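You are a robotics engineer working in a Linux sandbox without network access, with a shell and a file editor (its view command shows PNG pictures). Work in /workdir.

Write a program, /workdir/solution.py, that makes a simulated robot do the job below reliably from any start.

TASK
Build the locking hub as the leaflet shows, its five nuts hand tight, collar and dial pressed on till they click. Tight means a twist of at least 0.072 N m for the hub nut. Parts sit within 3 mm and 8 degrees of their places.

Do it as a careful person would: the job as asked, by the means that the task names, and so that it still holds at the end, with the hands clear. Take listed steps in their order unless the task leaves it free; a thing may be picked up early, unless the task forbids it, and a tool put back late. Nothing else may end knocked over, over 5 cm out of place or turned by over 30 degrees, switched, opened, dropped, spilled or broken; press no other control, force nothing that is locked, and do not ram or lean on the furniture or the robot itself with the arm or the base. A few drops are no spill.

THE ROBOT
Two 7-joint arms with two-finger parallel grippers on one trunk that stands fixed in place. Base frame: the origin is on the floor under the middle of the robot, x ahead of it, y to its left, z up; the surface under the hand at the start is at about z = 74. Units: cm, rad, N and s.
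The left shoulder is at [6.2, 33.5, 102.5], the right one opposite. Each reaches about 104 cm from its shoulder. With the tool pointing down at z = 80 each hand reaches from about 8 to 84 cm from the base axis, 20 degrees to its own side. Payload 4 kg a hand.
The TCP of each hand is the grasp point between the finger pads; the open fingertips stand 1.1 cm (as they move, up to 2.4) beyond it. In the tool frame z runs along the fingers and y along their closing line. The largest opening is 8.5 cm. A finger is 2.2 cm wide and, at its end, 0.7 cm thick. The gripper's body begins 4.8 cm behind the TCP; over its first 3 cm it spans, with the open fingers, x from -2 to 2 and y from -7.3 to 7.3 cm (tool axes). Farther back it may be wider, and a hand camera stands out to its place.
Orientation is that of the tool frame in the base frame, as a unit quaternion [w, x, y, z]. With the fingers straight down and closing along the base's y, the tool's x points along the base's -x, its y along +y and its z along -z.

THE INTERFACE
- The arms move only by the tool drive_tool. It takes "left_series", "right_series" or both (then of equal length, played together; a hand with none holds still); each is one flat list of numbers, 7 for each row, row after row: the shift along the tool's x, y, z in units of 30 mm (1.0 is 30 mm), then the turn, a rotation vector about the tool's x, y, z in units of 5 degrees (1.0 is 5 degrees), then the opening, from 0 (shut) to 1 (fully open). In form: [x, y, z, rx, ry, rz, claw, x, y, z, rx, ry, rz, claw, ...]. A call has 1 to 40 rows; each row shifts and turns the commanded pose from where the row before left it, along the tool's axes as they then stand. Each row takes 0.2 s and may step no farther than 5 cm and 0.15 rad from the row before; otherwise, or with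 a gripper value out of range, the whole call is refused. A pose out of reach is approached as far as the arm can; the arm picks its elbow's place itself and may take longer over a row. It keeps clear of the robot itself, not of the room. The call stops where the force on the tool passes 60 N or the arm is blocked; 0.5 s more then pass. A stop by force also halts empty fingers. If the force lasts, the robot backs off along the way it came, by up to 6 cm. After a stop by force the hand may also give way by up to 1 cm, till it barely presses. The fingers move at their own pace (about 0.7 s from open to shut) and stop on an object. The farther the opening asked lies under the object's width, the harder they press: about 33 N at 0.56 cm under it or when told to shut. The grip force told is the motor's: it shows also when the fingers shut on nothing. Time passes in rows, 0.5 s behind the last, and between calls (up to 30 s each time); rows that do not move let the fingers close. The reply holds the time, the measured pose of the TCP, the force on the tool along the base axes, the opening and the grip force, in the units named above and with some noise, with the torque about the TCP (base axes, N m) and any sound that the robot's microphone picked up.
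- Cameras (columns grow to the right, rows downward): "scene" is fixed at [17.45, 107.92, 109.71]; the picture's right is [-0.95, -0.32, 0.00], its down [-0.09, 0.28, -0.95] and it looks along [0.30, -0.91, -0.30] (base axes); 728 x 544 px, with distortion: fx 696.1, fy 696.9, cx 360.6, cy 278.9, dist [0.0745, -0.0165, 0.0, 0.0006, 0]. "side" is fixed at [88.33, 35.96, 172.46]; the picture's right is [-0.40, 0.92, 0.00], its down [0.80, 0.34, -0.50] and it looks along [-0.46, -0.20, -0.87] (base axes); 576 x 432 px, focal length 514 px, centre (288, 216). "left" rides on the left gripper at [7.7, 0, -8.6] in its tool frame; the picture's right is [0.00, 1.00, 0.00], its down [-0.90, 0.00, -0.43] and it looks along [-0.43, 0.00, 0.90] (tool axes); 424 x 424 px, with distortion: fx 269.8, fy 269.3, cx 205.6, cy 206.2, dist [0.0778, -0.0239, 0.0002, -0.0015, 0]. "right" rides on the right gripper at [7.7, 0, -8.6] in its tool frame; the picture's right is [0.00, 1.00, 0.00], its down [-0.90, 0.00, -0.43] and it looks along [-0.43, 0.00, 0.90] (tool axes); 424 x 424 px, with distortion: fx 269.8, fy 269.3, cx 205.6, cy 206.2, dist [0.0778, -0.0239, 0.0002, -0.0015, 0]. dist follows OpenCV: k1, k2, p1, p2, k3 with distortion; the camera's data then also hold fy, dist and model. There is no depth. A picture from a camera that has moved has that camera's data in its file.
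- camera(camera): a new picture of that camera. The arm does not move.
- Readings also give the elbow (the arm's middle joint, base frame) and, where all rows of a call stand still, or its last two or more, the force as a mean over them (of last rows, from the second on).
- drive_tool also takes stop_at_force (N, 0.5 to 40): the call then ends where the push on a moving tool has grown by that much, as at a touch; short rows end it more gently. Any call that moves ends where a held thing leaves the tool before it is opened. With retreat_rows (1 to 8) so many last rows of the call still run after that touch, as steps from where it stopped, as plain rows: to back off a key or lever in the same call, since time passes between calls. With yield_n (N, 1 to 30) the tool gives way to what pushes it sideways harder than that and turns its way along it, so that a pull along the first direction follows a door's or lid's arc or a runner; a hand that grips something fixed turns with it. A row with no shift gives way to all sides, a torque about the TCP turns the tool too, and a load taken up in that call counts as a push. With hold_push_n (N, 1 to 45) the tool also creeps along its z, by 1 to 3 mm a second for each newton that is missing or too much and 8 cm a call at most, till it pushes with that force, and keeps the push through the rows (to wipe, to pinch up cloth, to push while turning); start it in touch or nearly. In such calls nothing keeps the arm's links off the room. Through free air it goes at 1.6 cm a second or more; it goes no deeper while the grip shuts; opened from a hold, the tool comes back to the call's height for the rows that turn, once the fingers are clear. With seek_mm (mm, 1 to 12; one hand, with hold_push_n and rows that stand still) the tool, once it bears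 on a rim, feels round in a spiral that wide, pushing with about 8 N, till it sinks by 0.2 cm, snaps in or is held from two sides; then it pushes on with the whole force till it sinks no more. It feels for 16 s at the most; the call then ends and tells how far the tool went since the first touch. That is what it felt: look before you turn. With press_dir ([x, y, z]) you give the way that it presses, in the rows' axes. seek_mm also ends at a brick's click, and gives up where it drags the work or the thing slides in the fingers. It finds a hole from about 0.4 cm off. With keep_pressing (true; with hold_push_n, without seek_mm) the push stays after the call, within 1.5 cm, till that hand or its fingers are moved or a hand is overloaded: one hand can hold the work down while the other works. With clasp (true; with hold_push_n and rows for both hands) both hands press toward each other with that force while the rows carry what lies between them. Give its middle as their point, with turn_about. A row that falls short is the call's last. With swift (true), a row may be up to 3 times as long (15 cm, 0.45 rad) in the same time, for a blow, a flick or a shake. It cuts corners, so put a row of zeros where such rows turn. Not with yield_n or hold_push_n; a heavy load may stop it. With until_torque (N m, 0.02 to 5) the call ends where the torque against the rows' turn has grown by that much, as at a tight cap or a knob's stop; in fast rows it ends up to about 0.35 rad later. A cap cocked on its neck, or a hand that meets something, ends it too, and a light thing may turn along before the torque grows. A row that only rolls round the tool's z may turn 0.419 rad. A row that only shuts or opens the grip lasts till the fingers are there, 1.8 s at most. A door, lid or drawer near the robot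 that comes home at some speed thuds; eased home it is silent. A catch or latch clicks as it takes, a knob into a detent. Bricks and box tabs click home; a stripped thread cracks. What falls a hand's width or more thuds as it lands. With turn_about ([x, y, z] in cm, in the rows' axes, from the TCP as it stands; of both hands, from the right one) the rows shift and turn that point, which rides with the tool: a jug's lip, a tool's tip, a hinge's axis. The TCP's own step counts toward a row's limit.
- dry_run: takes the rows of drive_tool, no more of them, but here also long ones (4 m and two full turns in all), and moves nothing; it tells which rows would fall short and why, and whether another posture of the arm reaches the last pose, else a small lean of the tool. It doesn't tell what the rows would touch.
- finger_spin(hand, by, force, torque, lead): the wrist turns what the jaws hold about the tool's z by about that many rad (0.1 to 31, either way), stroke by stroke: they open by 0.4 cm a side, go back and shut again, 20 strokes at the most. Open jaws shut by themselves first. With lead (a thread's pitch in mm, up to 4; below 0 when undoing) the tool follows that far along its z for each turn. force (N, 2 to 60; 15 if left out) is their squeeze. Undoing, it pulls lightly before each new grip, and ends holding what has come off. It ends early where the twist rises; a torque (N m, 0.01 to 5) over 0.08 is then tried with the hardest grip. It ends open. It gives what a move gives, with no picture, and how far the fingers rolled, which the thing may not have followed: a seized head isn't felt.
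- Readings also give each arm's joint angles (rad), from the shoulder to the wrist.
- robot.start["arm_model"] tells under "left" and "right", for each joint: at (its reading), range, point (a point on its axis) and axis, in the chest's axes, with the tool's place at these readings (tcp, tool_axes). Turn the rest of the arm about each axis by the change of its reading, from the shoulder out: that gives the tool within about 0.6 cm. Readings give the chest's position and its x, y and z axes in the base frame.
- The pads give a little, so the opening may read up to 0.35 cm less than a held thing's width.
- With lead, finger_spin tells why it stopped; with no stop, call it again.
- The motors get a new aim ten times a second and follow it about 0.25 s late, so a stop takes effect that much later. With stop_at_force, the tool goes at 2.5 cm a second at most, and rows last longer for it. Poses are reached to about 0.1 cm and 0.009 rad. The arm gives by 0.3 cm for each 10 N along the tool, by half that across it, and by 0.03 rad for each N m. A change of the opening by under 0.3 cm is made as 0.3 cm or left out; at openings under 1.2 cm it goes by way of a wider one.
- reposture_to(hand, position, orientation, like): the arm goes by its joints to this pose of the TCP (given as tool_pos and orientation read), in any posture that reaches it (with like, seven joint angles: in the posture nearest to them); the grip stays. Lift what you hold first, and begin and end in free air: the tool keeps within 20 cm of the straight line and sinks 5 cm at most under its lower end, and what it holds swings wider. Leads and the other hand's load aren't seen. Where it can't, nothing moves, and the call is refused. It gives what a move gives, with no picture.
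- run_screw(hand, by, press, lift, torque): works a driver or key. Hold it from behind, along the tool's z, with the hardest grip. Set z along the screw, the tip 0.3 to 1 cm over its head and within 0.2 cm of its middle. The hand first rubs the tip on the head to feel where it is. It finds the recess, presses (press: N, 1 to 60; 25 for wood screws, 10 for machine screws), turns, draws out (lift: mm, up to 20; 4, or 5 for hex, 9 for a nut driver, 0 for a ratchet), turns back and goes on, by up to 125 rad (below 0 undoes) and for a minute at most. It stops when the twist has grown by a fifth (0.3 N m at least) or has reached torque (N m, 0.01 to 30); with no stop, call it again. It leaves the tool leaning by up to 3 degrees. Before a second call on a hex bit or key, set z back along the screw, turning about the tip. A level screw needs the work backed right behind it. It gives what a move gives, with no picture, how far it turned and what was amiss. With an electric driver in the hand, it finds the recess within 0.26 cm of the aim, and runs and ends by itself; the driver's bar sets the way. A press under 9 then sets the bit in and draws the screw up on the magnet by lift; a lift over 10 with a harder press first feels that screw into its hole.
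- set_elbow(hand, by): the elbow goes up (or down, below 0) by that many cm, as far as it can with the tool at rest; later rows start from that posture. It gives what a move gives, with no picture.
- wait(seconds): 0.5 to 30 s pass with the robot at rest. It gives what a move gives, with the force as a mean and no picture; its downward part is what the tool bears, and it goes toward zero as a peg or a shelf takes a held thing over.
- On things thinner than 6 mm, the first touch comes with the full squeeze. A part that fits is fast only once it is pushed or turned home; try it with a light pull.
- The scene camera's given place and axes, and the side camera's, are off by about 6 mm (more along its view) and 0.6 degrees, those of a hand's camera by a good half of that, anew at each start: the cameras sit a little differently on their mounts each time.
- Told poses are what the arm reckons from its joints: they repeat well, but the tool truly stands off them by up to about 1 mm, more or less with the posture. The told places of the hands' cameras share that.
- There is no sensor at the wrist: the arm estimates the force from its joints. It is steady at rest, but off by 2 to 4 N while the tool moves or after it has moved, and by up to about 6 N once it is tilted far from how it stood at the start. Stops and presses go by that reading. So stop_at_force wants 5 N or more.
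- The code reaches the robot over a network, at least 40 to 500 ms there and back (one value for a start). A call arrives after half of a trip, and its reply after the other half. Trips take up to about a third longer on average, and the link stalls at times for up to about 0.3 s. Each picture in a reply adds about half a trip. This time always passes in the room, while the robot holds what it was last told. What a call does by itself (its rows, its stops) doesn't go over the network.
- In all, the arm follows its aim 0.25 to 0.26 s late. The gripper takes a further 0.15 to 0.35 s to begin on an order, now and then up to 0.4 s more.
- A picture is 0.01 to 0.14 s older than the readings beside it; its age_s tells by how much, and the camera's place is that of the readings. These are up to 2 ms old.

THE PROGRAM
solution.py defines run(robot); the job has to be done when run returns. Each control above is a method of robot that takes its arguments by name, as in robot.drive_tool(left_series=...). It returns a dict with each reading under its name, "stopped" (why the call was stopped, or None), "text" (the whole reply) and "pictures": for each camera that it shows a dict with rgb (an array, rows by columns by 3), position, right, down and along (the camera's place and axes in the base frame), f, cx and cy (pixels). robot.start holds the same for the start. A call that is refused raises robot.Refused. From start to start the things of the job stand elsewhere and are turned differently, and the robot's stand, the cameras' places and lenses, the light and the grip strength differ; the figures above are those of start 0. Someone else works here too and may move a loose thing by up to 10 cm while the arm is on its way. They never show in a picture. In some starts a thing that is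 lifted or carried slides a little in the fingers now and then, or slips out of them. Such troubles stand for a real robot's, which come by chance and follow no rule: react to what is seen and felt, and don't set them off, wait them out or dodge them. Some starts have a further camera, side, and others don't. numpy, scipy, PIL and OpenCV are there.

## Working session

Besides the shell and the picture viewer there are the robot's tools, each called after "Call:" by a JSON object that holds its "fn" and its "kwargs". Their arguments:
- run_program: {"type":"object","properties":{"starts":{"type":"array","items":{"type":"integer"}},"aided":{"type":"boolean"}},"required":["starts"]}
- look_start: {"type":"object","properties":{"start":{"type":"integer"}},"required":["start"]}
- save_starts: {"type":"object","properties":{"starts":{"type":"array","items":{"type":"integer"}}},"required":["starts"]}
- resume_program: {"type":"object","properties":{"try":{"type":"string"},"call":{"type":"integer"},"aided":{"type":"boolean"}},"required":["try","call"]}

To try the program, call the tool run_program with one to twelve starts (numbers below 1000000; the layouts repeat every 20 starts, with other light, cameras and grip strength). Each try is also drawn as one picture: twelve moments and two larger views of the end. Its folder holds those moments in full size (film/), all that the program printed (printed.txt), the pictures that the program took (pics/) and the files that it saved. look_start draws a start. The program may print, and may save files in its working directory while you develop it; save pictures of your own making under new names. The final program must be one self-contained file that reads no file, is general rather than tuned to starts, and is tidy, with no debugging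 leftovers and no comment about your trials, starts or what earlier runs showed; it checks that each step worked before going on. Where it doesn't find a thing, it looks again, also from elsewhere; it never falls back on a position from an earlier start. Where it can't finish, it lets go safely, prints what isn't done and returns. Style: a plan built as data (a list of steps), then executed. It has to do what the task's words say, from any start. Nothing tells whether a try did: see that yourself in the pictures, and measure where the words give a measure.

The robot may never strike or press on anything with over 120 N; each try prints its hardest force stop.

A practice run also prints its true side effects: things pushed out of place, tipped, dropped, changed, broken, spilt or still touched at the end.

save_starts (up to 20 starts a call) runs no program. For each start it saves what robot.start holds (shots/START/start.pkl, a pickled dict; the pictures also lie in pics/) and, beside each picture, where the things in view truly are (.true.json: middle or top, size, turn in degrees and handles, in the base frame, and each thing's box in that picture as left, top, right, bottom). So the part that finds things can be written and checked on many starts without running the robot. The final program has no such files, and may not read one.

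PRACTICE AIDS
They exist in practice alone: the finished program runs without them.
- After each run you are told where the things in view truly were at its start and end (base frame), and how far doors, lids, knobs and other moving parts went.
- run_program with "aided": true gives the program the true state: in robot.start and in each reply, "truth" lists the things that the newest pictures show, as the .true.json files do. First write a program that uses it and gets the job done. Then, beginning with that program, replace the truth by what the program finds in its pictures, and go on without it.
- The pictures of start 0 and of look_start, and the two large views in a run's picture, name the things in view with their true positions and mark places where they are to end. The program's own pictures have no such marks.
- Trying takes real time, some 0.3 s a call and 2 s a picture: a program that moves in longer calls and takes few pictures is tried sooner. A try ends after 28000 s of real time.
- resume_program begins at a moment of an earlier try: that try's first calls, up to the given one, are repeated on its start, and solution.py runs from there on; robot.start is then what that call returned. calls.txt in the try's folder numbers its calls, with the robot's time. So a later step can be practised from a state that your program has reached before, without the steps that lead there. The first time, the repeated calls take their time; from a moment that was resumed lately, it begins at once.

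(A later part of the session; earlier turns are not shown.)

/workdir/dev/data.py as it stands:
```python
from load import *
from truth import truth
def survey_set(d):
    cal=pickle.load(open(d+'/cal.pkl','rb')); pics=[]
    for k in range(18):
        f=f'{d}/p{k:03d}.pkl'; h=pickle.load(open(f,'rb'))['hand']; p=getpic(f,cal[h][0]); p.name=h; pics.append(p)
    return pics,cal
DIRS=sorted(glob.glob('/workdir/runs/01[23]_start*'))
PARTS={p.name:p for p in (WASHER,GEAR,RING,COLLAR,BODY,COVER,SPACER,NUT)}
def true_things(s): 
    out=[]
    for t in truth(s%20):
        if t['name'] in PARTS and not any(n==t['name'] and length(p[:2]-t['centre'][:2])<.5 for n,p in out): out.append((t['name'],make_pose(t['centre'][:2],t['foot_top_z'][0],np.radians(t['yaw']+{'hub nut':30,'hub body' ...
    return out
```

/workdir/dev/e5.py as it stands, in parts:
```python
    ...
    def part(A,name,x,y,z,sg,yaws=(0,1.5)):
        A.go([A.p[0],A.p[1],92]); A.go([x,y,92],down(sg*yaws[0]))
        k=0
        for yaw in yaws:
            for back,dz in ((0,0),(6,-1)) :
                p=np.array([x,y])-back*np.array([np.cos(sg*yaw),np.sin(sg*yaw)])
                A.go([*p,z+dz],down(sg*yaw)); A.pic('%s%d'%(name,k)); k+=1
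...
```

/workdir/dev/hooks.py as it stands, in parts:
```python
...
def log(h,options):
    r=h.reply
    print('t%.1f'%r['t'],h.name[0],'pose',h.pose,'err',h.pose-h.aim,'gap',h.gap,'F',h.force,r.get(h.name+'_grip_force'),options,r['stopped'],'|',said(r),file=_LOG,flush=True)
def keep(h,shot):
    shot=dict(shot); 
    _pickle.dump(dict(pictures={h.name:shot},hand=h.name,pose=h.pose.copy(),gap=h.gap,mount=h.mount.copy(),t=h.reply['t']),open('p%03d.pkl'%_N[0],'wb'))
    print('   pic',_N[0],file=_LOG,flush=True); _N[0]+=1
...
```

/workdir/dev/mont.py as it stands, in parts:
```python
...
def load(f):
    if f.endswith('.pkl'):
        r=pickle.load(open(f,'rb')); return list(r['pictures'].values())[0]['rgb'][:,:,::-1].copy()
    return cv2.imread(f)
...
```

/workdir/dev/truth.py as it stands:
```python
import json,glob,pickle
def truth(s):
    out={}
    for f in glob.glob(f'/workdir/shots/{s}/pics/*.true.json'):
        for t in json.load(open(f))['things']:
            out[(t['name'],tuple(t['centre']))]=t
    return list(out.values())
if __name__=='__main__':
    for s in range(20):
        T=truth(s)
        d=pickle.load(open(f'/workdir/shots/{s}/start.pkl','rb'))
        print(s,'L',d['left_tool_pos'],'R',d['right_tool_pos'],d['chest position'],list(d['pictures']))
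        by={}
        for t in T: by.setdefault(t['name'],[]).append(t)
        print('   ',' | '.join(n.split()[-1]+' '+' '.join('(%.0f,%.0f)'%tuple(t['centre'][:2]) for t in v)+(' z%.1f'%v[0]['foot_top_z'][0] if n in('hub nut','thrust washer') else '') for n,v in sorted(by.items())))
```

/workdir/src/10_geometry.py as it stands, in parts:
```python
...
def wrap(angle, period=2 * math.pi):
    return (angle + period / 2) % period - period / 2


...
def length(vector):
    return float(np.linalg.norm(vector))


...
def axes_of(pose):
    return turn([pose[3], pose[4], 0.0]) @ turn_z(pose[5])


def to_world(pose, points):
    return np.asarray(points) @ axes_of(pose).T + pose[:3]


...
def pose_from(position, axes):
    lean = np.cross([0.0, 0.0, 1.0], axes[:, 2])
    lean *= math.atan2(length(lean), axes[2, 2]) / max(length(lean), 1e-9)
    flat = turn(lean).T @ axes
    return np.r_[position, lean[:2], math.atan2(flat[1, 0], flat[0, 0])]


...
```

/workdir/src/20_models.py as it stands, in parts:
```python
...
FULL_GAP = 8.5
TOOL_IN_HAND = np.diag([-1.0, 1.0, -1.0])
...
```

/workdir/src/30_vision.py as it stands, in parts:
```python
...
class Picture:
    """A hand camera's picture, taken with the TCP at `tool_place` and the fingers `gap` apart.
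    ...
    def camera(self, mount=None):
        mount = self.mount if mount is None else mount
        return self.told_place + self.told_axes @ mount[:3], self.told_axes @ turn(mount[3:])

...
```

View /workdir/start0/pics/000_side.png

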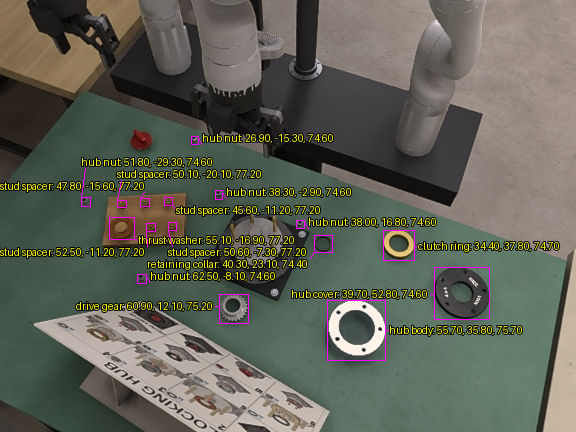

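View /workdir/start0/pics/000_scene.png

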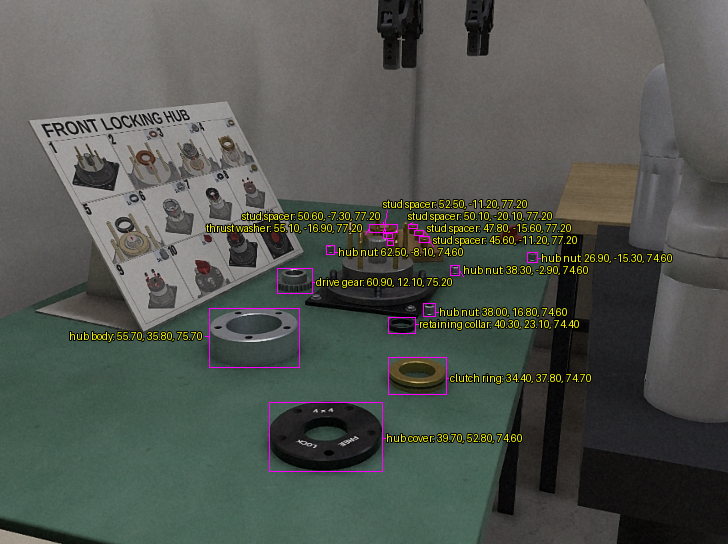

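```bash
cd /workdir/dev && python truth.py | grep -v "^[0-9]" | cut -c1-420; cat ../shots/3/pics/*side*.true.json | head -c 1500; cat ../runs/011_start0/printed.txt | tail -30 | cut -c1-300
```

```text
    ring (34,38) | gear (61,12) | body (56,36) | cover (40,53) | nut (38,-3) (27,-15) (62,-8) (38,17) (52,-29) z74.0 | collar (40,23) | spacer (46,-11) (48,-16) (50,-20) (51,-7) (52,-11) | washer (55,-17) z77.0
    ring (39,28) | gear (28,23) | body (56,26) | cover (43,50) | nut (58,5) (49,1) (38,-6) (30,6) (44,-3) z74.0 | collar (34,38) | spacer (52,-7) (52,-12) (52,-17) (59,-6) (58,-11) | washer (58,-17) z77.0
    ring (51,32) | gear (28,34) | body (28,18) | cover (47,45) | nut (31,-10) (44,-31) (25,7) (28,-11) (46,-26) z74.0 | collar (35,44) | spacer (51,-5) (50,-10) (48,-15) (57,-6) (56,-10) | washer (54,-16) z77.0
    ring (29,-5) | gear (39,-19) | body (53,11) | cover (51,31) | nut (34,9) (29,15) (32,-27) (41,10) (57,-2) z74.0 | collar (34,27) | spacer (52,-22) (50,-27) (49,-32) (58,-23) (57,-27) | washer (55,-33) z77.0
    ring (47,38) | gear (43,26) | body (60,30) | cover (65,50) | nut (59,22) (53,-28) (65,1) (68,5) (61,-24) z74.0 | collar (42,14) | spacer (60,-7) (60,-12) (60,-17) (66,-5) (66,-10) | washer (66,-16) z77.0
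    ring (39,50) | gear (60,4) | body (48,24) | cover (54,44) | nut (32,4) (32,-2) (75,-23) (63,-19) (44,-5) z74.0 | collar (63,29) | spacer (49,-11) (48,-16) (48,-21) (55,-11) (55,-15) | washer (54,-21) z77.0
    ring (36,25) | gear (32,36) | body (51,17) | cover (58,33) | nut (58,0) (34,-2) (62,-6) (27,11) (28,4) z74.0 | collar (44,34) | spacer (51,-19) (51,-24) (51,-29) (57,-17) (57,-22) | washer (57,-28) z77.0
    ring (36,34) | gear (37,-8) | body (58,42) | cover (35,14) | nut (63,-8) (58,-10) (38,-23) (37,-31) (42,-42) z74.0 | collar (47,20) | spacer (57,-20) (58,-25) (60,-30) (62,-17) (64,-21) | washer (66,-27) z77.0
    ring (35,5) | gear (32,21) | body (51,27) | cover (53,51) | nut (28,7) (66,2) (28,-17) (28,-6) (37,-2) z74.0 | collar (35,54) | spacer (47,-10) (45,-15) (44,-20) (53,-11) (52,-15) | washer (50,-21) z77.0
    ring (52,20) | gear (56,10) | body (44,33) | cover (29,20) | nut (29,-8) (36,-28) (35,-36) (27,-0) (51,-34) z74.0 | collar (22,9) | spacer (47,-17) (49,-21) (50,-26) (52,-13) (54,-17) | washer (56,-23) z77.0
    ring (31,40) | gear (33,-1) | body (43,26) | cover (52,42) | nut (28,-27) (32,6) (58,11) (26,5) (53,8) z74.0 | collar (30,32) | spacer (45,-12) (44,-17) (44,-22) (51,-11) (51,-16) | washer (50,-22) z77.0
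    ring (33,21) | gear (32,37) | body (45,21) | cover (48,43) | nut (28,7) (25,-1) (30,-18) (30,-36) (23,10) z74.0 | collar (28,45) | spacer (39,-18) (40,-23) (42,-28) (45,-15) (46,-20) | washer (47,-26) z77.0
    ring (30,14) | gear (41,-13) | body (64,14) | cover (51,36) | nut (48,18) (71,-28) (40,-21) (44,-26) (42,-2) z74.0 | collar (36,39) | spacer (54,-14) (56,-19) (57,-23) (60,-11) (61,-15) | washer (62,-21) z77.0
    ring (49,36) | gear (43,18) | body (60,23) | cover (63,45) | nut (36,10) (39,-2) (70,-29) (40,-8) (62,-3) z74.0 | collar (48,27) | spacer (51,-14) (51,-19) (50,-24) (58,-14) (57,-18) | washer (56,-24) z77.0
    ring (35,47) | gear (30,18) | body (45,25) | cover (60,56) | nut (33,10) (45,-34) (38,-30) (57,11) (70,-24) z74.0 | collar (46,39) | spacer (44,-13) (45,-18) (47,-23) (49,-10) (50,-14) | washer (53,-20) z77.0
    ring (32,2) | gear (31,14) | body (40,30) | cover (44,53) | nut (40,-8) (59,9) (35,-5) (46,-8) (27,-20) z74.0 | collar (62,21) | spacer (55,-12) (54,-16) (53,-21) (61,-11) (60,-16) | washer (59,-22) z77.0
    ring (45,30) | gear (39,6) | body (60,26) | cover (42,44) | nut (41,-33) (41,-21) (51,-3) (37,27) (32,21) z74.0 | collar (41,15) | spacer (58,-6) (59,-11) (60,-16) (63,-3) (64,-7) | washer (66,-13) z77.0
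    ring (34,18) | gear (43,46) | body (52,26) | cover (63,46) | nut (34,4) (32,-17) (28,-1) (34,-0) (38,-24) z74.0 | collar (31,43) | spacer (43,-7) (43,-12) (42,-17) (49,-6) (49,-10) | washer (48,-17) z77.0
    ring (40,27) | gear (37,0) | body (59,33) | cover (43,49) | nut (62,10) (57,-23) (45,-6) (33,-7) (34,-24) z74.0 | collar (40,36) | spacer (60,-3) (60,-8) (61,-13) (67,-1) (67,-6) | washer (67,-12) z77.0
    ring (31,34) | gear (35,16) | body (49,15) | cover (46,32) | nut (27,-14) (30,7) (56,-6) (23,-33) (35,-44) z74.0 | collar (30,25) | spacer (42,-17) (39,-21) (36,-25) (47,-20) (45,-23) | washer (41,-28) z77.0
{"time_s": 0.0, "things": [{"name": "thrust washer", "centre": [55.2, -33.1, 77.2], "size": [5.2, 5.2, 0.4], "yaw": -104.0, "tilt": 0, "foot_top_z": [77.0, 77.4], "box": [426, 285, 456, 307]}, {"name": "drive gear", "centre": [38.8, -19.0, 75.2], "size": [5.6, 5.6, 2.4], "yaw": 94.0, "tilt": 0, "foot_top_z": [74.0, 76.4], "box": [312, 264, 341, 290]}, {"name": "clutch ring", "centre": [29.1, -4.8, 74.7], "size": [6.4, 6.4, 1.4], "yaw": 96.0, "tilt": 0, "foot_top_z": [74.0, 75.4], "box": [242, 232, 272, 256]}, {"name": "hub body", "centre": [53.0, 11.4, 75.7], "size": [10.7, 10.8, 3.4], "yaw": -72.0, "tilt": 0, "foot_top_z": [74.0, 77.4], "box": [307, 163, 350, 196]}, {"name": "hub cover", "centre": [51.1, 30.9, 74.6], "size": [10.7, 10.8, 1.2], "yaw": -163.0, "tilt": 0, "foot_top_z": [74.0, 75.2], "box": [274, 138, 313, 160]}, {"name": "stud spacer", "centre": [51.7, -22.5, 77.2], "size": [1.7, 1.6, 0.5], "yaw": -104.0, "tilt": 0, "foot_top_z": [77.0, 77.5], "box": [390, 259, 399, 267]}, {"name": "stud spacer", "centre": [50.5, -27.3, 77.2], "size": [1.7, 1.6, 0.5], "yaw": -104.0, "tilt": 0, "foot_top_z": [77.0, 77.5], "box": [397, 277, 407, 285]}, {"name":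 "stud spacer", "centre": [49.2, -32.1, 77.2], "size": [1.7, 1.6, 0.5], "yaw": -104.0, "tilt": 0, "foot_top_z": [77.0, 77.5], "box": [405, 297, 415, 305]}, {"name": "stud spacer", "centre": [58.0, -22.8, 77.2], "size": [1.7, 1.6, 0.5], "yaw": -104.0, "tilt": 0, "foot_top_z": [77.0, 77.5], "box": [419, 253, 428, 260]}, {"nam[0] touch [-0.023  0.02   8.944 -0.002 -0.004  0.007] 3.07 [-1.2  0.6  1. ]
[1] press 10 [ 0.027  0.     8.914 -0.002 -0.008  0.007] [-2.8  1.8  9.8] 3.12 
[1] press 16 [ 0.027 -0.01   8.894 -0.002 -0.008  0.007] [-4.   1.6 15.6] 3.17 
[1] press 22 [ 0.067 -0.11   8.834  0.004 -0.006  0.005] [-5.3  1.3 20.2] 2.88 heard: snap['heard']
'snap'
[1] press 28 [ 0.117 -0.24   8.794  0.014 -0.01   0.005] [-2.6 -0.1  1. ] 3.12 stopped in row 5 (left hand): the held thing left the tool; the commanded pose is now the measured one['stopped in row 5 (left hand)']
[1] press 34 [ 0.137 -0.26   8.804  0.012 -0.012  0.003] [-2.3 -0.5  0.5] 3.12 stopped in row 1 (left hand): the held thing left the tool; the commanded pose is now the measured one['stopped in row 1 (left hand)']
[1] press 40 [ 0.177 -0.29   8.774  0.016 -0.018  0.009] [-10.8   5.   41.6] 3.17 
[1] press 45 [ 0.197 -0.28   8.724  0.02  -0.014  0.001] [-13.1   5.1  44. ] 3.39 
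[2] [ 0.197 -0.28   8.724  0.02  -0.014  0.001]
```

```bash
cd /workdir/dev && python t6.py "range(6)" 2>&1 | cut -c1-220
```

```text
41 leaf [67.    8.38 -0.1 ] 21.7 rack [-0.01  0.38] [0.11 0.38 0.37 0.43 0.57 0.42] [0.97 0.74 0.48 0.62 0.73 0.79] 2.3
42 leaf [65.62 11.5  -0.08] 17.3 rack [-0.21 -0.16] [0.15 0.34 0.26 0.27 0.31 0.13] [0.99 0.68 0.69 0.71 0.87 0.67] 2.1
43 leaf [66.88 -4.75  0.08] 21.8 rack [ 0.03 -0.26] [0.13 0.47 0.26 0.44 0.45 0.21] [0.87 0.61 1.   1.   0.98 1.  ] 2.0
44 leaf [77.5  10.88 -0.11] 17.0 rack [ 0.13 -0.32] [0.22 0.37 0.32 0.46 0.42 0.2 ] [0.96 0.81 0.84 0.93 0.74 0.72] 2.1
45 leaf [68.5  12.88 -0.05] 21.6 rack [-0.06  0.29] [0.17 0.39 0.3  0.44 0.56 0.23] [0.97 0.84 0.63 0.59 0.73 0.9 ] 2.1
46 leaf [70.25 -0.5  -0.04] 21.8 rack [-0.11  0.08] [0.21 0.38 0.39 0.52 0.48 0.32] [0.88 0.72 1.   0.95 1.   0.97] BAD drive gear 1 [(array([32. , 36.5]), np.float32(0.49), 0.67), (array([21.25, 29.25]), np.float32(0.34
47 leaf [76.12 -4.38 -0.02] 21.9 rack [0.15 0.19] [0.09 0.28 0.25 0.41 0.47 0.24] [0.95 0.98 0.95 0.84 0.84 0.91] 2.1
48 leaf [71.   15.62  0.06] 21.9 rack [0.08 0.37] [0.16 0.41 0.38 0.56 0.56 0.32] [1.   0.7  0.9  0.78 0.79 0.97] 2.1
49 leaf [64.5   7.62  0.01] 21.9 rack [-0.17  0.11] [0.1  0.43 0.34 0.47 0.66 0.43] [0.97 0.6  0.64 1.   0.85 0.98] 2.4
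50 leaf [64.88 23.62 -0.14] 19.6 rack [-0.02  0.16] [0.19 0.39 0.31 0.45 0.45 0.37] [1.   0.59 0.56 0.7  0.84 0.95] 2.4
51 leaf [60.62 -5.25 -0.3 ] 19.9 rack [0.08 0.17] [0.14 0.4  0.34 0.63 0.61 0.28] [1.   0.84 0.94 0.83 0.77 1.  ] BAD drive gear 1 [(array([32.  , 36.75]), np.float32(0.94), 0.43), (array([ 55.5 , -24.75]), np.float32(0.
52 leaf [75.12  3.75 -0.13] 21.7 rack [0.15 0.22] [0.11 0.44 0.37 0.47 0.43 0.3 ] [0.97 0.84 0.98 0.98 0.68 0.82] 2.0
53 leaf [72.75 13.75  0.09] 21.6 rack [-0.22  0.05] [0.2  0.45 0.34 0.32 0.42 0.2 ] [0.98 0.93 0.73 1.   0.84 0.95] BAD hub nut 5 [(array([36.25, 10.75]), np.float32(1.0), 0.81), (array([39., -2.]), np.float32(0.98), 0.9
54 leaf [71.    8.12 -0.07] 21.7 rack [-0.13  0.17] [0.12 0.43 0.36 0.6  0.46 0.29] [1.   0.6  0.77 0.67 0.82 0.85] 2.0
55 leaf [70.5  13.75 -0.05] 21.5 rack [-0.08  0.07] [0.13 0.44 0.39 0.42 0.59 0.38] [0.97 0.85 1.   0.67 0.82 0.89] 2.1
56 leaf [76.75  6.75  0.01] 20.3 rack [ 0.02 -0.41] [0.15 0.29 0.23 0.25 0.42 0.37] [0.88 0.62 0.52 0.92 0.78 0.69] BAD hub nut 5 [(array([36.75, 27.25]), np.float32(0.99), 0.72), (array([32., 21.]), np.float32(0.98), 0.
57 leaf [63.   10.88  0.03] 17.9 rack [ 0.09 -0.15] [0.14 0.33 0.09 0.48 0.39 0.31] [1.   0.62 0.79 0.84 0.81 0.55] 2.2
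58 leaf [76.    1.12 -0.1 ] 21.5 rack [ 0.09 -0.07] [0.15 0.43 0.43 0.42 0.5  0.4 ] [0.75 0.86 0.75 0.84 0.68 0.59] 2.1
59 leaf [65.12  2.12  0.05] 19.9 rack [0.16 0.08] [0.18 0.42 0.36 0.59 0.75 0.39] [0.98 0.82 0.88 0.95 0.77 1.  ] 2.0
60 leaf [69.5  15.75 -0.11] 21.9 rack [0.08 0.22] [0.14 0.41 0.19 0.33 0.48 0.41] [0.99 0.66 0.85 0.62 0.81 0.7 ] 2.1
('clutch ring', True) 20 score [0.34 0.98 1.  ] share [0.8  0.89 1.  ] err 0.23
('dial', True) 20 score [0.91 0.95 0.97] share [0.81 0.94 0.99] err 0.0
('drive gear', False) 32 score [0.31 0.35 0.94] share [0.   0.5  0.82] err 108.35
('drive gear', True) 19 score [0.49 0.8  0.93] share [0.55 0.89 0.97] err 0.23
('hub body', False) 24 score [0.31 0.49 0.6 ] share [0.   0.34 0.44] err 98.32
('hub body', True) 20 score [0.71 0.89 0.99] share [0.76 0.84 0.95] err 0.2
('hub cover', False) 13 score [0.3  0.31 0.46] share [0.   0.1  0.21] err 109.53
('hub cover', True) 20 score [0.95 0.96 0.98] share [0.78 0.88 0.95] err 0.34
('hub nut', False) 61 score [0.39 0.57 0.85] share [0.   0.22 0.75] err 83.94
('hub nut', True) 99 score [0.9  0.98 1.  ] share [0.51 0.85 1.  ] err 0.43
('retaining collar', False) 19 score [0.3  0.34 0.4 ] share [0.07 0.29 0.51] err 111.26
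('retaining collar', True) 18 score [0.86 0.98 1.  ] share [0.64 0.78 0.97] err 0.37
```

```bash
cd /workdir && grep -h "fall short\|in reach" runs/012_start42/motion.txt | cut -c1-900; python - <<'E'
import pickle
d=pickle.load(open('shots/0/start.pkl','rb'))
for j in d['arm_model']['left']['joints'] if 'joints' in d['arm_model']['left'] else []: print(j)
print({k:v for k,v in d['arm_model']['left'].items() if k!='joints'})
E
grep -h -v "pic " runs/012_start41/motion.txt | cut -c1-330 | head -12
```

```text
{'stopped': None, 'text': 'right hand would fall short: row 14, 15, 16, 17 (row 14: joint 4 at its end (1 is at the shoulder); short by 1.6 cm and 0.07 rad; no clear posture reaches the last pose from here; it does with the tool turned by [-0.454, 0.244, 0.0] rad about the base axes)', 'right hand would fall short': 'row 14, 15, 16, 17 (row 14: joint 4 at its end (1 is at the shoulder); short by 1.6 cm and 0.07 rad; no clear posture reaches the last pose from here; it does with the tool turned by [-0.454, 0.244, 0.0] rad about the base axes)'}
{'stopped': None, 'text': 'every row is in reach', 'every row is in reach': ''}
{'at': [0.28606, 0.38188, -0.40003, 1.30394, 0.14643, 1.48423, 2.46877], 'range': [[-3.05433, 3.05433], [-2.19911, 2.19911], [-3.05433, 3.05433], [0.03491, 2.53073], [-3.05433, 3.05433], [-2.04204, 2.04204], [-3.05433, 3.05433]], 'point': [[6.0, 33.0, -12.84], [6.15, 33.52, 0.0], [13.85, 31.92, 19.52], [20.99, 29.2, 39.14], [36.85, 15.77, 37.43], [45.09, 9.18, 36.51], [45.08, 9.17, 19.77]], 'axis': [[0.0, 0.0, -1.0], [0.2821, 0.9594, 0.0], [0.3576, -0.1051, 0.9279], [0.6065, 0.7817, -0.1451], [0.7793, -0.6207, -0.0865], [0.623, 0.7822, 0.0003], [0.0002, 0.0002, -1.0]], 'slides': [False, False, False, False, False, False, False], 'tcp': [45.09, 9.18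, 5.56], 'tool_axes': [[-1.0, -0.0003, -0.0002], [-0.0003, 1.0, 0.0002], [0.0002, 0.0002, -1.0]]}
t1.5 r pose [ 33.98  -30.08  104.01   -0.     -0.004  -0.166] err [-0.02  -0.08   0.01  -0.    -0.004  0.   ] gap 8.52 F [ 2.1 -1.   0.5] 0.0 {} None | 
t4.0 r pose [ 55.94  -30.01  103.96    0.002  -0.     -0.218] err [-0.06  -0.01  -0.04   0.002 -0.     0.003] gap 8.52 F [ 1.6 -1.6  1.4] 0.0 {} None | 
t5.4 r pose [ 55.93  -30.02  103.97    0.004  -0.002  -0.218] err [-0.07  -0.02  -0.03   0.004 -0.002  0.003] gap 8.52 F [ 1.8 -1.8  1.8] 0.0 {} None | 
t8.3 r pose [ 29.9   -53.97  103.97   -0.001  -0.004  -1.551] err [-0.1    0.03  -0.03  -0.001 -0.004  0.002] gap 8.52 F [ 1.3 -0.6  1.6] 0.1 {} None | 
t10.9 l pose [ 34.06   38.01  103.99    0.      0.      0.452] err [ 0.06  0.01 -0.01  0.    0.   -0.  ] gap 8.52 F [2.  0.1 0.5] 0.0 {} None | 
t13.2 l pose [ 56.13   37.89  103.89   -0.005   0.007   0.384] err [ 0.13  -0.11  -0.11  -0.005  0.007  0.002] gap 8.52 F [ 0.2  0.1 -0.7] 0.0 {} None | 
t17.2 l pose [ 55.95    8.55  103.99   -0.004   0.002   0.05 ] err [-0.05   4.55  -0.01  -0.004  0.002  0.05 ] gap 8.52 F [ 1.4  1.6 -1.5] 0.2 {} None | left hand out of reach, approached as far as the arm can: row 8 (row 8: joint 1 at its end (1 is at the shoulder); short by 0.9 cm and 0.017 rad)['left hand out of reach, approa
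t19.5 l pose [ 33.95    7.48  104.02   -0.002  -0.004   0.052] err [-0.05   3.48   0.02  -0.002 -0.004  0.052] gap 8.52 F [2.6 2.  0.5] 0.1 {} None | 
# hub? [47.25 10.75] 0.95244586 [47.314 11.229 74.04   0.     0.    -0.   ] 0.7373005747795105
# hub? [ 55.  -12.5] 0.8499384 [ 57.827 -10.376  73.914   0.      0.      3.061] 0.17093655467033386
# hub? [75.25 21.5 ] 0.7340962 [74.36  17.263 74.037  0.     0.    -3.052] 0.22233061492443085
# hub? [ 45.   -56.25] 0.731669 [ 48.751 -60.147  73.978   0.      0.      2.773] 0.12649881839752197
```

```bash
cd /workdir && df -h . | tail -1; du -sh runs; ls runs/008_start0 | head -8; ls runs/008_start0/pics | head -6; ls runs/008_start0/pics | wc -l;  ls runs/008_start0/p*.pkl | wc -l; cat runs/008_start0/pics/$(ls runs/008_start0/pics | grep json | sed -n 8p); echo; tail -3 runs/008_start0/calls.txt | cut -c1-200; cat runs/008_start0/printed.txt | cut -c1-150 | sed -n 8,60p
```

```text
/dev/vda        252G  2.3G   79G   3% /
805M	runs
calls.txt
film
film.png
motion.txt
p000.pkl
p001.pkl
p002.pkl
p003.pkl
161_left.json
161_left.png
164_left.json
164_left.png
167_left.json
167_left.png
116
58
{"position": [46.61, 2.31, 95.87], "right": [-0.8119, 0.5838, -0.0022], "down": [0.5283, 0.7363, 0.4228], "along": [0.2484, 0.3421, -0.9062], "f": 269.8, "cx": 205.6, "cy": 206.2, "fy": 269.3, "dist": [0.0778, -0.0239, 0.0002, -0.0015, 0], "model": "radial", "age_s": 0.039}
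339 397.5 s drive_tool
340 399.5 s drive_tool
341 399.6 s camera
[3] seen hub body [55.652 35.878 74.027  0.     0.     3.14 ] 0.6691806 0.883
[4] seen hub body [55.672 35.913 74.041  0.     0.     3.129] 0.712
[4] at grasp [ 0.007  0.002 -0.034 -0.001  0.008 -0.003] None
[4] gap 2.16 expected held [-0.033  4.324 -4.008  0.     0.002  2.83 ] [-1.7  0.8 -1.5]
[5] held [ 0.002  4.376 -4.021  0.006 -0.012  1.557] 0.745 gap 2.16 [-0.9 -1.  -4.6]
[6] held [ 0.016  4.384 -4.046  0.006 -0.013  1.556] 0.772 gap 2.16 [-1.3 -1.5 -4.9]
[6] hub now [-0.025  0.029 -0.08   0.     0.     0.   ] 0.899
[6] miss [-0.007  0.034 -0.012  0.003  0.003  0.003]
[6] miss [ 0.053 -0.016 -0.012 -0.004 -0.007 -0.008]
[6] inserted [-0.027 -0.076  2.618  0.005  0.002 -0.004] stopped in row 15 (left hand): the force on the tool changed by as much as was asked; the com
[7] seek [-0.047 -0.086 -0.222  0.018  0.008 -0.001] stopped in row 3 (left hand): it sank and bears again, or is held from two sides; the commanded p
[8] inserted [-0.047 -0.066 -0.022  0.015  0.005  0.001] None [-1.  -0.9 -5.6]
[11] seen hub cover [39.611 52.761 74.036  0.     0.     0.748] 0.6005176 0.794
[12] seen hub cover [39.641 52.759 74.028  0.     0.     0.742] 0.694
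[12] at grasp [-0.002  0.037 -0.038 -0.006 -0.     0.005] None
[12] gap 3.47 expected held [-0.065  3.66  -2.471  0.     0.003 -0.942] [-0.9 -0.9  0.4]
[13] held [-0.048  3.719 -2.455  0.023 -0.011  1.579] 0.696 gap 3.47 [-1.5 -1.2 -3.8]
[14] held [-0.046  3.726 -2.445  0.02  -0.004  1.583] 0.564 gap 3.47 [-2.  -1.1 -2. ]
[14] hub now [-0.046  0.022 -0.1    0.     0.     0.   ] 0.767
[14] miss [ 0.025  0.02   0.003 -0.002 -0.002 -0.001]
[14] miss [ 0.065  0.04   0.053  0.002 -0.    -0.001]
[14] inserted [-0.015 -0.01  -0.097  0.001  0.006 -0.001] None [-2.4  0.9 -2.9]
[18] seen stud spacer [ 45.547 -11.115  77.001   0.      0.      0.   ] 0.48274863 0.761
[19] seen stud spacer [ 45.589 -11.146  77.008   0.      0.      0.   ] 0.801
[19] at grasp [-0.039  0.036  0.008  0.004 -0.001 -0.005] None
[19] gap 1.6 expected held [ 0.05  -0.035 -2.302 -0.004 -0.001  0.505] [ 0.5 -1.2  0.7]
[20] held [ 0.054 -0.004 -2.306 -0.001  0.006 -0.   ] 0.755 gap 1.6 [ 1.1  0.1 -0.9]
[21] held [ 0.048 -0.01  -2.307 -0.001  0.005 -0.   ] 0.843 gap 1.6 [-0.3 -0.3  0.4]
[21] hub now [-0.014  0.01  -0.14   0.     0.     0.001] 0.655
[21] miss [ 0.007  0.076 -0.028  0.     0.    -0.003]
[21] miss [ 0.007 -0.024  0.012  0.     0.    -0.003]
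[21] inserted [ 0.027 -0.004  0.002  0.     0.     0.007] None [1.7 0.1 1.2]
[25] seen stud spacer [ 47.82  -15.572  77.001   0.      0.      0.   ] 0.46342856 0.635
[26] seen stud spacer [ 47.814 -15.599  77.005   0.      0.      0.   ] 0.762
[26] at grasp [-0.004  0.039  0.01   0.     0.002 -0.001] None
[26] gap 1.6 expected held [-0.029 -0.096 -2.305  0.    -0.002  0.501] [ 0.9 -0.2  1. ]
[27] held [-0.005  0.018 -2.305 -0.001 -0.003 -0.   ] 0.727 gap 1.6 [ 1.7 -0.7  0.2]
[28] held [-0.002  0.008 -2.301 -0.005 -0.009 -0.   ] 0.788 gap 1.6 [ 1.2 -0.1  0.1]
[28] hub now [-0.015  0.002 -0.051  0.     0.     0.   ] 0.655
[28] miss [-0.    -0.005 -0.08  -0.002  0.    -0.001]
[28] miss [ 0.05  -0.005  0.08   0.004 -0.009  0.007]
[28] inserted [-0.     0.005 -0.01   0.004  0.007 -0.003] None [ 1.4 -1.1  0.7]
[32] seen stud spacer [ 50.041 -20.041  76.998   0.      0.      0.   ] 0.4553021 0.59
[33] seen stud spacer [ 50.068 -20.059  77.004   0.      0.      0.   ] 0.795
[33] at grasp [-0.058  0.039  0.032  0.002  0.001  0.007] None
[33] gap 1.6 expected held [ 0.073 -0.028 -2.317 -0.007  0.004  0.493] [ 0.6 -1.   0. ]
[34] held [ 0.098 -0.013 -2.318  0.     0.001 -0.   ] 0.735 gap 1.6 [ 1.9 -0.6  0.2]
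[35] held [ 0.104  0.012 -2.316 -0.001  0.    -0.   ] 0.892 gap 1.6 [0.3 0.6 0. ]
[35] hub now [-0.026 -0.009 -0.067  0.     0.     0.   ] 0.663
[35] miss [ 0.006 -0.063  0.061  0.001 -0.002  0.001]
[35] miss [-0.014  0.017 -0.039  0.001 -0.002  0.003]
[35] inserted [-0.014  0.027 -0.039  0.001 -0.002  0.003] None [ 1.1 -0.9  0.4]
[39] seen stud spacer [50.555 -7.285 77.005  0.     0.     0.   ] 0.50240403 0.751
```

```bash
cd /workdir && cp -r src src_bak0 && cat > src/40_hand.py <<'E'
# ----------------------------------------------------------------------------- moving a hand

class Trouble(Exception):
    """A step did not work out; the message tells what was seen or felt."""


class Hand:
    """An arm. Its poses are the TCP's, with the fingers down; at yaw 0 the camera is on the robot's side.
    `part` is what it holds, and `held` that part's pose in the hand's frame."""

    def __init__(self, robot, name):
        self.robot, self.name = robot, name
        self.side = 1 if name == "left" else -1
        self.shoulder = np.array([6.2, 33.5 * self.side, 102.5])
        self.mount, self.hub = np.zeros(6), None
        self.part = self.held = None
        self.opening, self.sounds = FULL_GAP, []
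        self.note(robot.start)
        self.aim = self.pose.copy()

    def note(self, reply):
        w, x, y, z = reply[self.name + "_orientation"]
        axes = Rotation.from_quat([x, y, z, w]).as_matrix() @ TOOL_IN_HAND
        self.pose = pose_from(reply[self.name + "_tool_pos"], axes)
        rolled = self.easy_yaw(self.pose) - self.side * reply[self.name + "_joint angles"][6]
        self.pose[5] = rolled + wrap(self.pose[5] - rolled)
        self.gap = reply[self.name + "_finger_gap"]
        self.sounds.append(reply.get("heard", ""))
        self.reply = reply

    def easy_yaw(self, place, roll=0.0):
        """The yaw at a place at which the wrist is `roll` from the middle of its range, towards yaw 0."""
        away = place[:2] - self.shoulder[:2]
        return math.atan2(away[1], away[0]) + self.side * (math.pi - roll)

    def reaches(self, pose):
        stretch = length(to_world(pose, [0.0, 0.0, WRIST]) - self.shoulder)
        return 25.0 < stretch < 72.0 and abs(pose[5] - self.easy_yaw(pose)) < 2.35

    def rows_between(self, start, target, step):
        change = target - start
        count = max(1, math.ceil(max(length(change[:3]) / step, length(change[3:]) / 0.14)))
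        poses = np.linspace(start, target, count + 1)
        for one, other in zip(poses, poses[1:]):
            axes, next_axes = axes_of(one) @ TOOL_IN_HAND, axes_of(other) @ TOOL_IN_HAND
            spin = Rotation.from_matrix(axes.T @ next_axes).as_rotvec(degrees=True)
            yield [*((other - one)[:3] @ axes / 3), *(spin / 5), self.opening / FULL_GAP]

    def drive(self, rows, **options):
        """Plays rows; returns why they were stopped, if they were."""
        for first in range(0, len(rows), 40):
            series = [float(value) for row in rows[first:first + 40] for value in row]
            self.note(self.robot.drive_tool(**{self.name + "_series": series}, **options))
            log(self, options)  #DEV
            if self.reply["stopped"]:
                break
        if self.reply["stopped"] or "hold_push_n" in options:
            self.aim = self.pose.copy()
        return self.reply["stopped"]

    def move(self, *targets, step=4.0, touch=None):
        """Goes through the poses in straight lines. With `touch` (N) it stops where it meets something,
        and tells whether it did."""
        poses = [self.aim, *targets]
        rows = [row for one, other in zip(poses, poses[1:]) for row in self.rows_between(one, other, step)]
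        self.aim = np.array(targets[-1], float)
        stopped = self.drive(rows, **({"stop_at_force": touch} if touch else {}))
        if self.part and self.gap < self.part.width - 0.45 and not self.opening:
            raise Trouble(f"the {self.part.name} left the fingers")
        if stopped and not touch:
            raise Trouble(f"the {self.name} hand was {stopped}")
        if length((self.pose - self.aim)[:3]) > 1.0:
            self.aim = self.pose.copy()
            raise Trouble(f"the {self.name} hand fell short")
        return bool(stopped)

    def steer(self, target, step=1.0, touch=None):
        """A short move that makes up for what the last one missed by."""
        return self.move(target - (self.pose - self.aim), step=step, touch=touch)

    def stand(self, rows=1, **options):
        return self.drive([[0.0] * 6 + [self.opening / FULL_GAP]] * rows, **options)

    def grip(self, gap):
        self.opening = min(gap, FULL_GAP)
        self.stand()

    def spin(self, angle, torque):
        """Screws the nut between the fingers on; tells whether the twist rose to `torque`."""
        self.note(self.robot.finger_spin(hand=self.name, by=angle, force=15, torque=torque, lead=PITCH))
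        self.aim, self.opening = self.pose.copy(), self.gap
        log(self, "spin")  #DEV
        return "torque" in (self.reply["stopped"] or "")

    def look(self):
        shot = self.robot.camera(camera=self.name)
        keep(self, shot)  #DEV
        return Picture(shot["pictures"][self.name], self.pose[:3], self.gap, self.mount)


E
grep -h "spin" runs/009_start0/printed.txt runs/010_start0/printed.txt | cut -c1-600; cat runs/010_start0/printed.txt | cut -c1-200 | head -20; grep -h "stopped in" runs/008_start0/motion.txt | cut -c1-420 | head -5; python - <<'E'
import pickle
for s in range(20):
    d=pickle.load(open(f'/workdir/shots/{s}/start.pkl','rb')); print(s,d['left_tool_pos'],d['right_tool_pos'],d['left_joint angles'],d['right_joint angles'][6],d['chest position'])
E
```

```text
[-1] spin 463.6 [51.91  11.06  87.32   0.007 -0.001  0.892] 2.11 [ 0.7 -0.1 -1. ] [-0.22, 0.16, -0.02] [0.941, 0.941, 0.447, 0.972, -0.377, 1.293, -2.808] None fingers rolled: 17.453 strokes: 6['fingers rolled', 'strokes']
[0] spin 541.4 [51.9   11.01  87.1    0.01   0.013  2.381] 2.11 [1.8 0.9 0.2] [-0.09, 0.19, -0.1] [0.82, 0.93, 0.162, 0.955, -0.152, 1.271, -1.438] the twist at the wrist rose to the torque asked for fingers rolled: 15.027 strokes: 7 stopped: the twist at the wrist rose to the torque asked for['fingers rolled', 'strokes']
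[-1] spin 0.2 580.2 [51.91  11.03  87.12  -0.003 -0.001 -3.989] [-0.07, -0.11, -0.29] the twist at the wrist rose to the torque asked for fingers rolled: 0.209 strokes: 2 stopped: the twist at the wrist rose to the torque asked for['fingers rolled', 'strokes'] [([51.9, 11.0, 84.9], 101.0)]
[-1] spin 0.3 591.6 [51.9   11.03  87.13  -0.002 -0.004 -4.102] [-0.11, 0.12, -0.11] the twist at the wrist rose to the torque asked for fingers rolled: 0.035 strokes: 2 stopped: the twist at the wrist rose to the torque asked for['fingers rolled', 'strokes'] [([51.9, 11.0, 84.9], 99.0)]
[-1] spin 0.5 626.7 [51.91  11.04  87.07   0.002 -0.001 -3.802] [-0.18, 0.19, -0.12] None fingers rolled: 6.004 strokes: 3['fingers rolled', 'strokes'] [([51.9, 11.0, 84.9], 97.0)]
[51.93  11.02  87.11   0.01   0.013 -3.902] [([51.9, 11.0, 84.9], 105.0)]
(-0.24, np.float64(-195.2), 1.47, [([51.9, 11.0, 84.9], 105.0)], '')
-196.7 (-0.04, np.float64(-196.8), 1.47, [([51.9, 11.0, 84.9], 105.0)], '') 
-198.4 (-0.01, np.float64(-198.5), 1.47, [([51.9, 11.0, 84.9], 105.0)], '') 
-200.2 (0.0, np.float64(-200.1), 1.47, [([51.9, 11.0, 84.9], 105.0)], '') 
-201.9 (0.01, np.float64(-202.3), 1.47, [([51.9, 11.0, 84.9], 105.0)], '') 
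-203.6 (-0.07, np.float64(-203.7), 1.47, [([51.9, 11.0, 84.9], 105.0)], '') 
-205.3 (0.0, np.float64(-205.7), 1.47, [([51.9, 11.0, 84.9], 105.0)], '') 
-207.0 (-0.05, np.float64(-207.2), 1.44, [([51.9, 11.0, 84.9], 105.0)], '') 
-208.8 (-0.09, np.float64(-208.8), 1.44, [([51.9, 11.0, 84.9], 105.0)], '') 
-210.5 (-0.09, np.float64(-210.7), 1.44, [([51.9, 11.0, 84.9], 105.0)], '') 
-212.2 (-0.1, np.float64(-212.3), 1.44, [([51.9, 11.0, 84.9], 106.0)], '') 
(-0.04, np.float64(-212.3), 2.11, [([51.9, 11.0, 84.9], 106.0)], '')
[-1] spin 0.2 580.2 [51.91  11.03  87.12  -0.003 -0.001 -3.989] [-0.07, -0.11, -0.29] the twist at the wrist rose to the torque asked for fingers rolled: 0.209 strokes: 2 stopped: the twist at the wri
[-1] spin 0.3 591.6 [51.9   11.03  87.13  -0.002 -0.004 -4.102] [-0.11, 0.12, -0.11] the twist at the wrist rose to the torque asked for fingers rolled: 0.035 strokes: 2 stopped: the twist at the wris
[-1] spin 0.5 626.7 [51.91  11.04  87.07   0.002 -0.001 -3.802] [-0.18, 0.19, -0.12] None fingers rolled: 6.004 strokes: 3['fingers rolled', 'strokes'] [([51.9, 11.0, 84.9], 97.0)]
[2] seen dial [ 32.244 -26.633  73.999   0.      0.      1.143] 0.5969954 0.941
[3] seen dial [ 32.272 -26.669  74.001   0.      0.      1.122] 0.794
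[3] at grasp [-0.022 -0.021  0.044  0.001  0.003 -0.002] None
[3] gap 0.99 expected held [-0.021  0.01  -3.659  0.001  0.002  3.143] [ 1.3  0.5 -0.7]
t198.4 l pose [51.04   8.53  87.21  -0.009  0.004  0.947] err [-0.159 -0.101  0.266  0.003  0.005 -0.011] gap 2.16 F [-1.6 -1.2 -3. ] 33.0 {'stop_at_force': 10} stopped in row 15 (left hand): the force on the tool changed by as much as was asked; the commanded pose now lies on the row's line, as far along as the tool got | stopped in row 15 (left hand): the force on the tool changed by as much as was asked; the comma
# inserted [-0.027 -0.076  2.618  0.005  0.002 -0.004] stopped in row 15 (left hand): the force on the tool changed by as much as was asked; the commanded pose now lies on the row's line, as far along as the tool got [-1.6 -1.2 -3. ]
t202.8 l pose [51.02   8.52  84.37   0.003  0.011  0.95 ] err [-0.182 -0.11  -2.839  0.016  0.012 -0.008] gap 2.16 F [ 0.  -0.8 -2.3] 33.1 {'hold_push_n': 8, 'seek_mm': 3} stopped in row 3 (left hand): it sank and bears again, or is held from two sides; the commanded pose is now the measured one | the left tool went since the first touch: [-0.02, 0.0, -2.76] stopped in row 3 (left hand): it sank and bears again, or i
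# seek [-0.047 -0.086 -0.222  0.018  0.008 -0.001] stopped in row 3 (left hand): it sank and bears again, or is held from two sides; the commanded pose is now the measured one [ 0.  -0.8 -2.3]
t399.5 r pose [51.87  11.08  87.76  -0.003 -0.003 -0.505] err [-0.034 -0.041  0.996  0.001 -0.004 -0.007] gap 1.31 F [1.4 0.2 1.7] 32.8 {'stop_at_force': 6} stopped in row 7 (right hand): the force on the tool changed by as much as was asked; the commanded pose now lies on the row's line, as far along as the tool got | stopped in row 7 (right hand): the force on the tool changed by as much as was asked; the commanded
0 [45.09, 9.19, 108.04] [39.84, -22.98, 109.48] [0.286, 0.382, -0.4, 1.304, 0.147, 1.484, 2.468] 2.512 [0.01, -0.0, 102.49]
1 [44.08, 13.08, 111.87] [42.89, -16.54, 112.5] [0.094, 0.326, -0.572, 1.286, 0.176, 1.576, 2.501] 2.55 [-0.01, 0.02, 102.48]
2 [44.6, 11.15, 107.72] [43.58, -32.52, 107.19] [0.213, 0.354, -0.443, 1.36, 0.15, 1.461, 2.491] 2.438 [0.0, -0.0, 102.49]
3 [45.29, 7.97, 107.67] [47.97, -25.61, 106.45] [0.342, 0.396, -0.349, 1.286, 0.133, 1.48, 2.463] 2.536 [0.0, 0.01, 102.47]
4 [44.69, 10.7, 106.4] [44.98, -30.52, 111.59] [0.197, 0.372, -0.482, 1.384, 0.171, 1.428, 2.466] 2.62 [-0.0, -0.03, 102.48]
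5 [50.84, 19.27, 104.57] [48.36, -24.74, 104.05] [-0.269, 0.562, -0.986, 1.347, 0.464, 1.47, 2.454] 2.581 [-0.01, -0.01, 102.46]
6 [43.51, 14.9, 113.12] [49.98, -37.9, 102.63] [0.051, 0.293, -0.569, 1.286, 0.157, 1.606, 2.548] -2.697 [-0.01, 0.01, 102.48]
7 [44.49, 11.64, 111.64] [46.55, -28.08, 110.14] [0.154, 0.351, -0.538, 1.253, 0.176, 1.583, 2.478] 2.609 [-0.0, -0.0, 102.48]
8 [44.27, 12.45, 104.24] [41.05, -20.72, 108.52] [0.127, 0.358, -0.522, 1.482, 0.18, 1.349, 2.482] 2.429 [0.01, 0.0, 102.5]
9 [54.04, 5.92, 110.66] [45.74, -29.26, 109.63] [0.386, 0.628, -0.311, 0.808, 0.183, 1.724, 2.531] 2.524 [0.01, -0.01, 102.47]
10 [50.81, 19.41, 103.78] [43.01, -16.22, 112.85] [-0.176, 0.497, -0.77, 1.374, 0.344, 1.405, 2.553] 2.538 [0.0, -0.02, 102.48]
11 [45.02, 9.21, 109.15] [49.7, -34.84, 107.92] [0.288, 0.379, -0.398, 1.274, 0.143, 1.518, 2.471] -2.679 [0.0, 0.01, 102.48]
12 [44.49, 11.97, 112.13] [40.22, -22.09, 109.95] [0.159, 0.342, -0.518, 1.246, 0.168, 1.593, 2.494] 2.482 [0.0, 0.0, 102.48]
13 [44.98, 9.63, 111.18] [44.92, -30.56, 106.79] [0.312, 0.363, -0.353, 1.223, 0.124, 1.574, 2.498] 2.461 [-0.01, -0.02, 102.48]
14 [45.16, 8.61, 104.42] [46.21, -28.62, 104.89] [0.314, 0.401, -0.367, 1.389, 0.143, 1.377, 2.461] 2.485 [0.01, -0.02, 102.46]
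15 [42.63, 17.18, 112.72] [41.28, -20.33, 109.92] [-0.218, 0.304, -0.88, 1.349, 0.232, 1.592, 2.51] 2.508 [0.01, 0.0, 102.46]
16 [41.75, 19.28, 110.38] [43.31, -15.32, 110.06] [-0.159, 0.223, -0.668, 1.47, 0.138, 1.497, 2.634] 2.55 [0.0, 0.0, 102.47]
17 [43.91, 13.61, 108.02] [44.73, -30.83, 108.88] [-0.051, 0.365, -0.764, 1.405, 0.25, 1.47, 2.436] 2.525 [0.0, -0.01, 102.49]
18 [49.7, 21.98, 106.38] [50.57, -19.82, 104.13] [-0.37, 0.524, -1.042, 1.365, 0.449, 1.499, 2.501] 2.525 [0.01, 0.01, 102.49]
19 [37.67, 0.48, 103.72] [49.77, -38.13, 103.55] [0.714, 0.363, -0.12, 1.44, 0.045, 1.34, 2.304] -2.684 [0.01, -0.01, 102.49]
```

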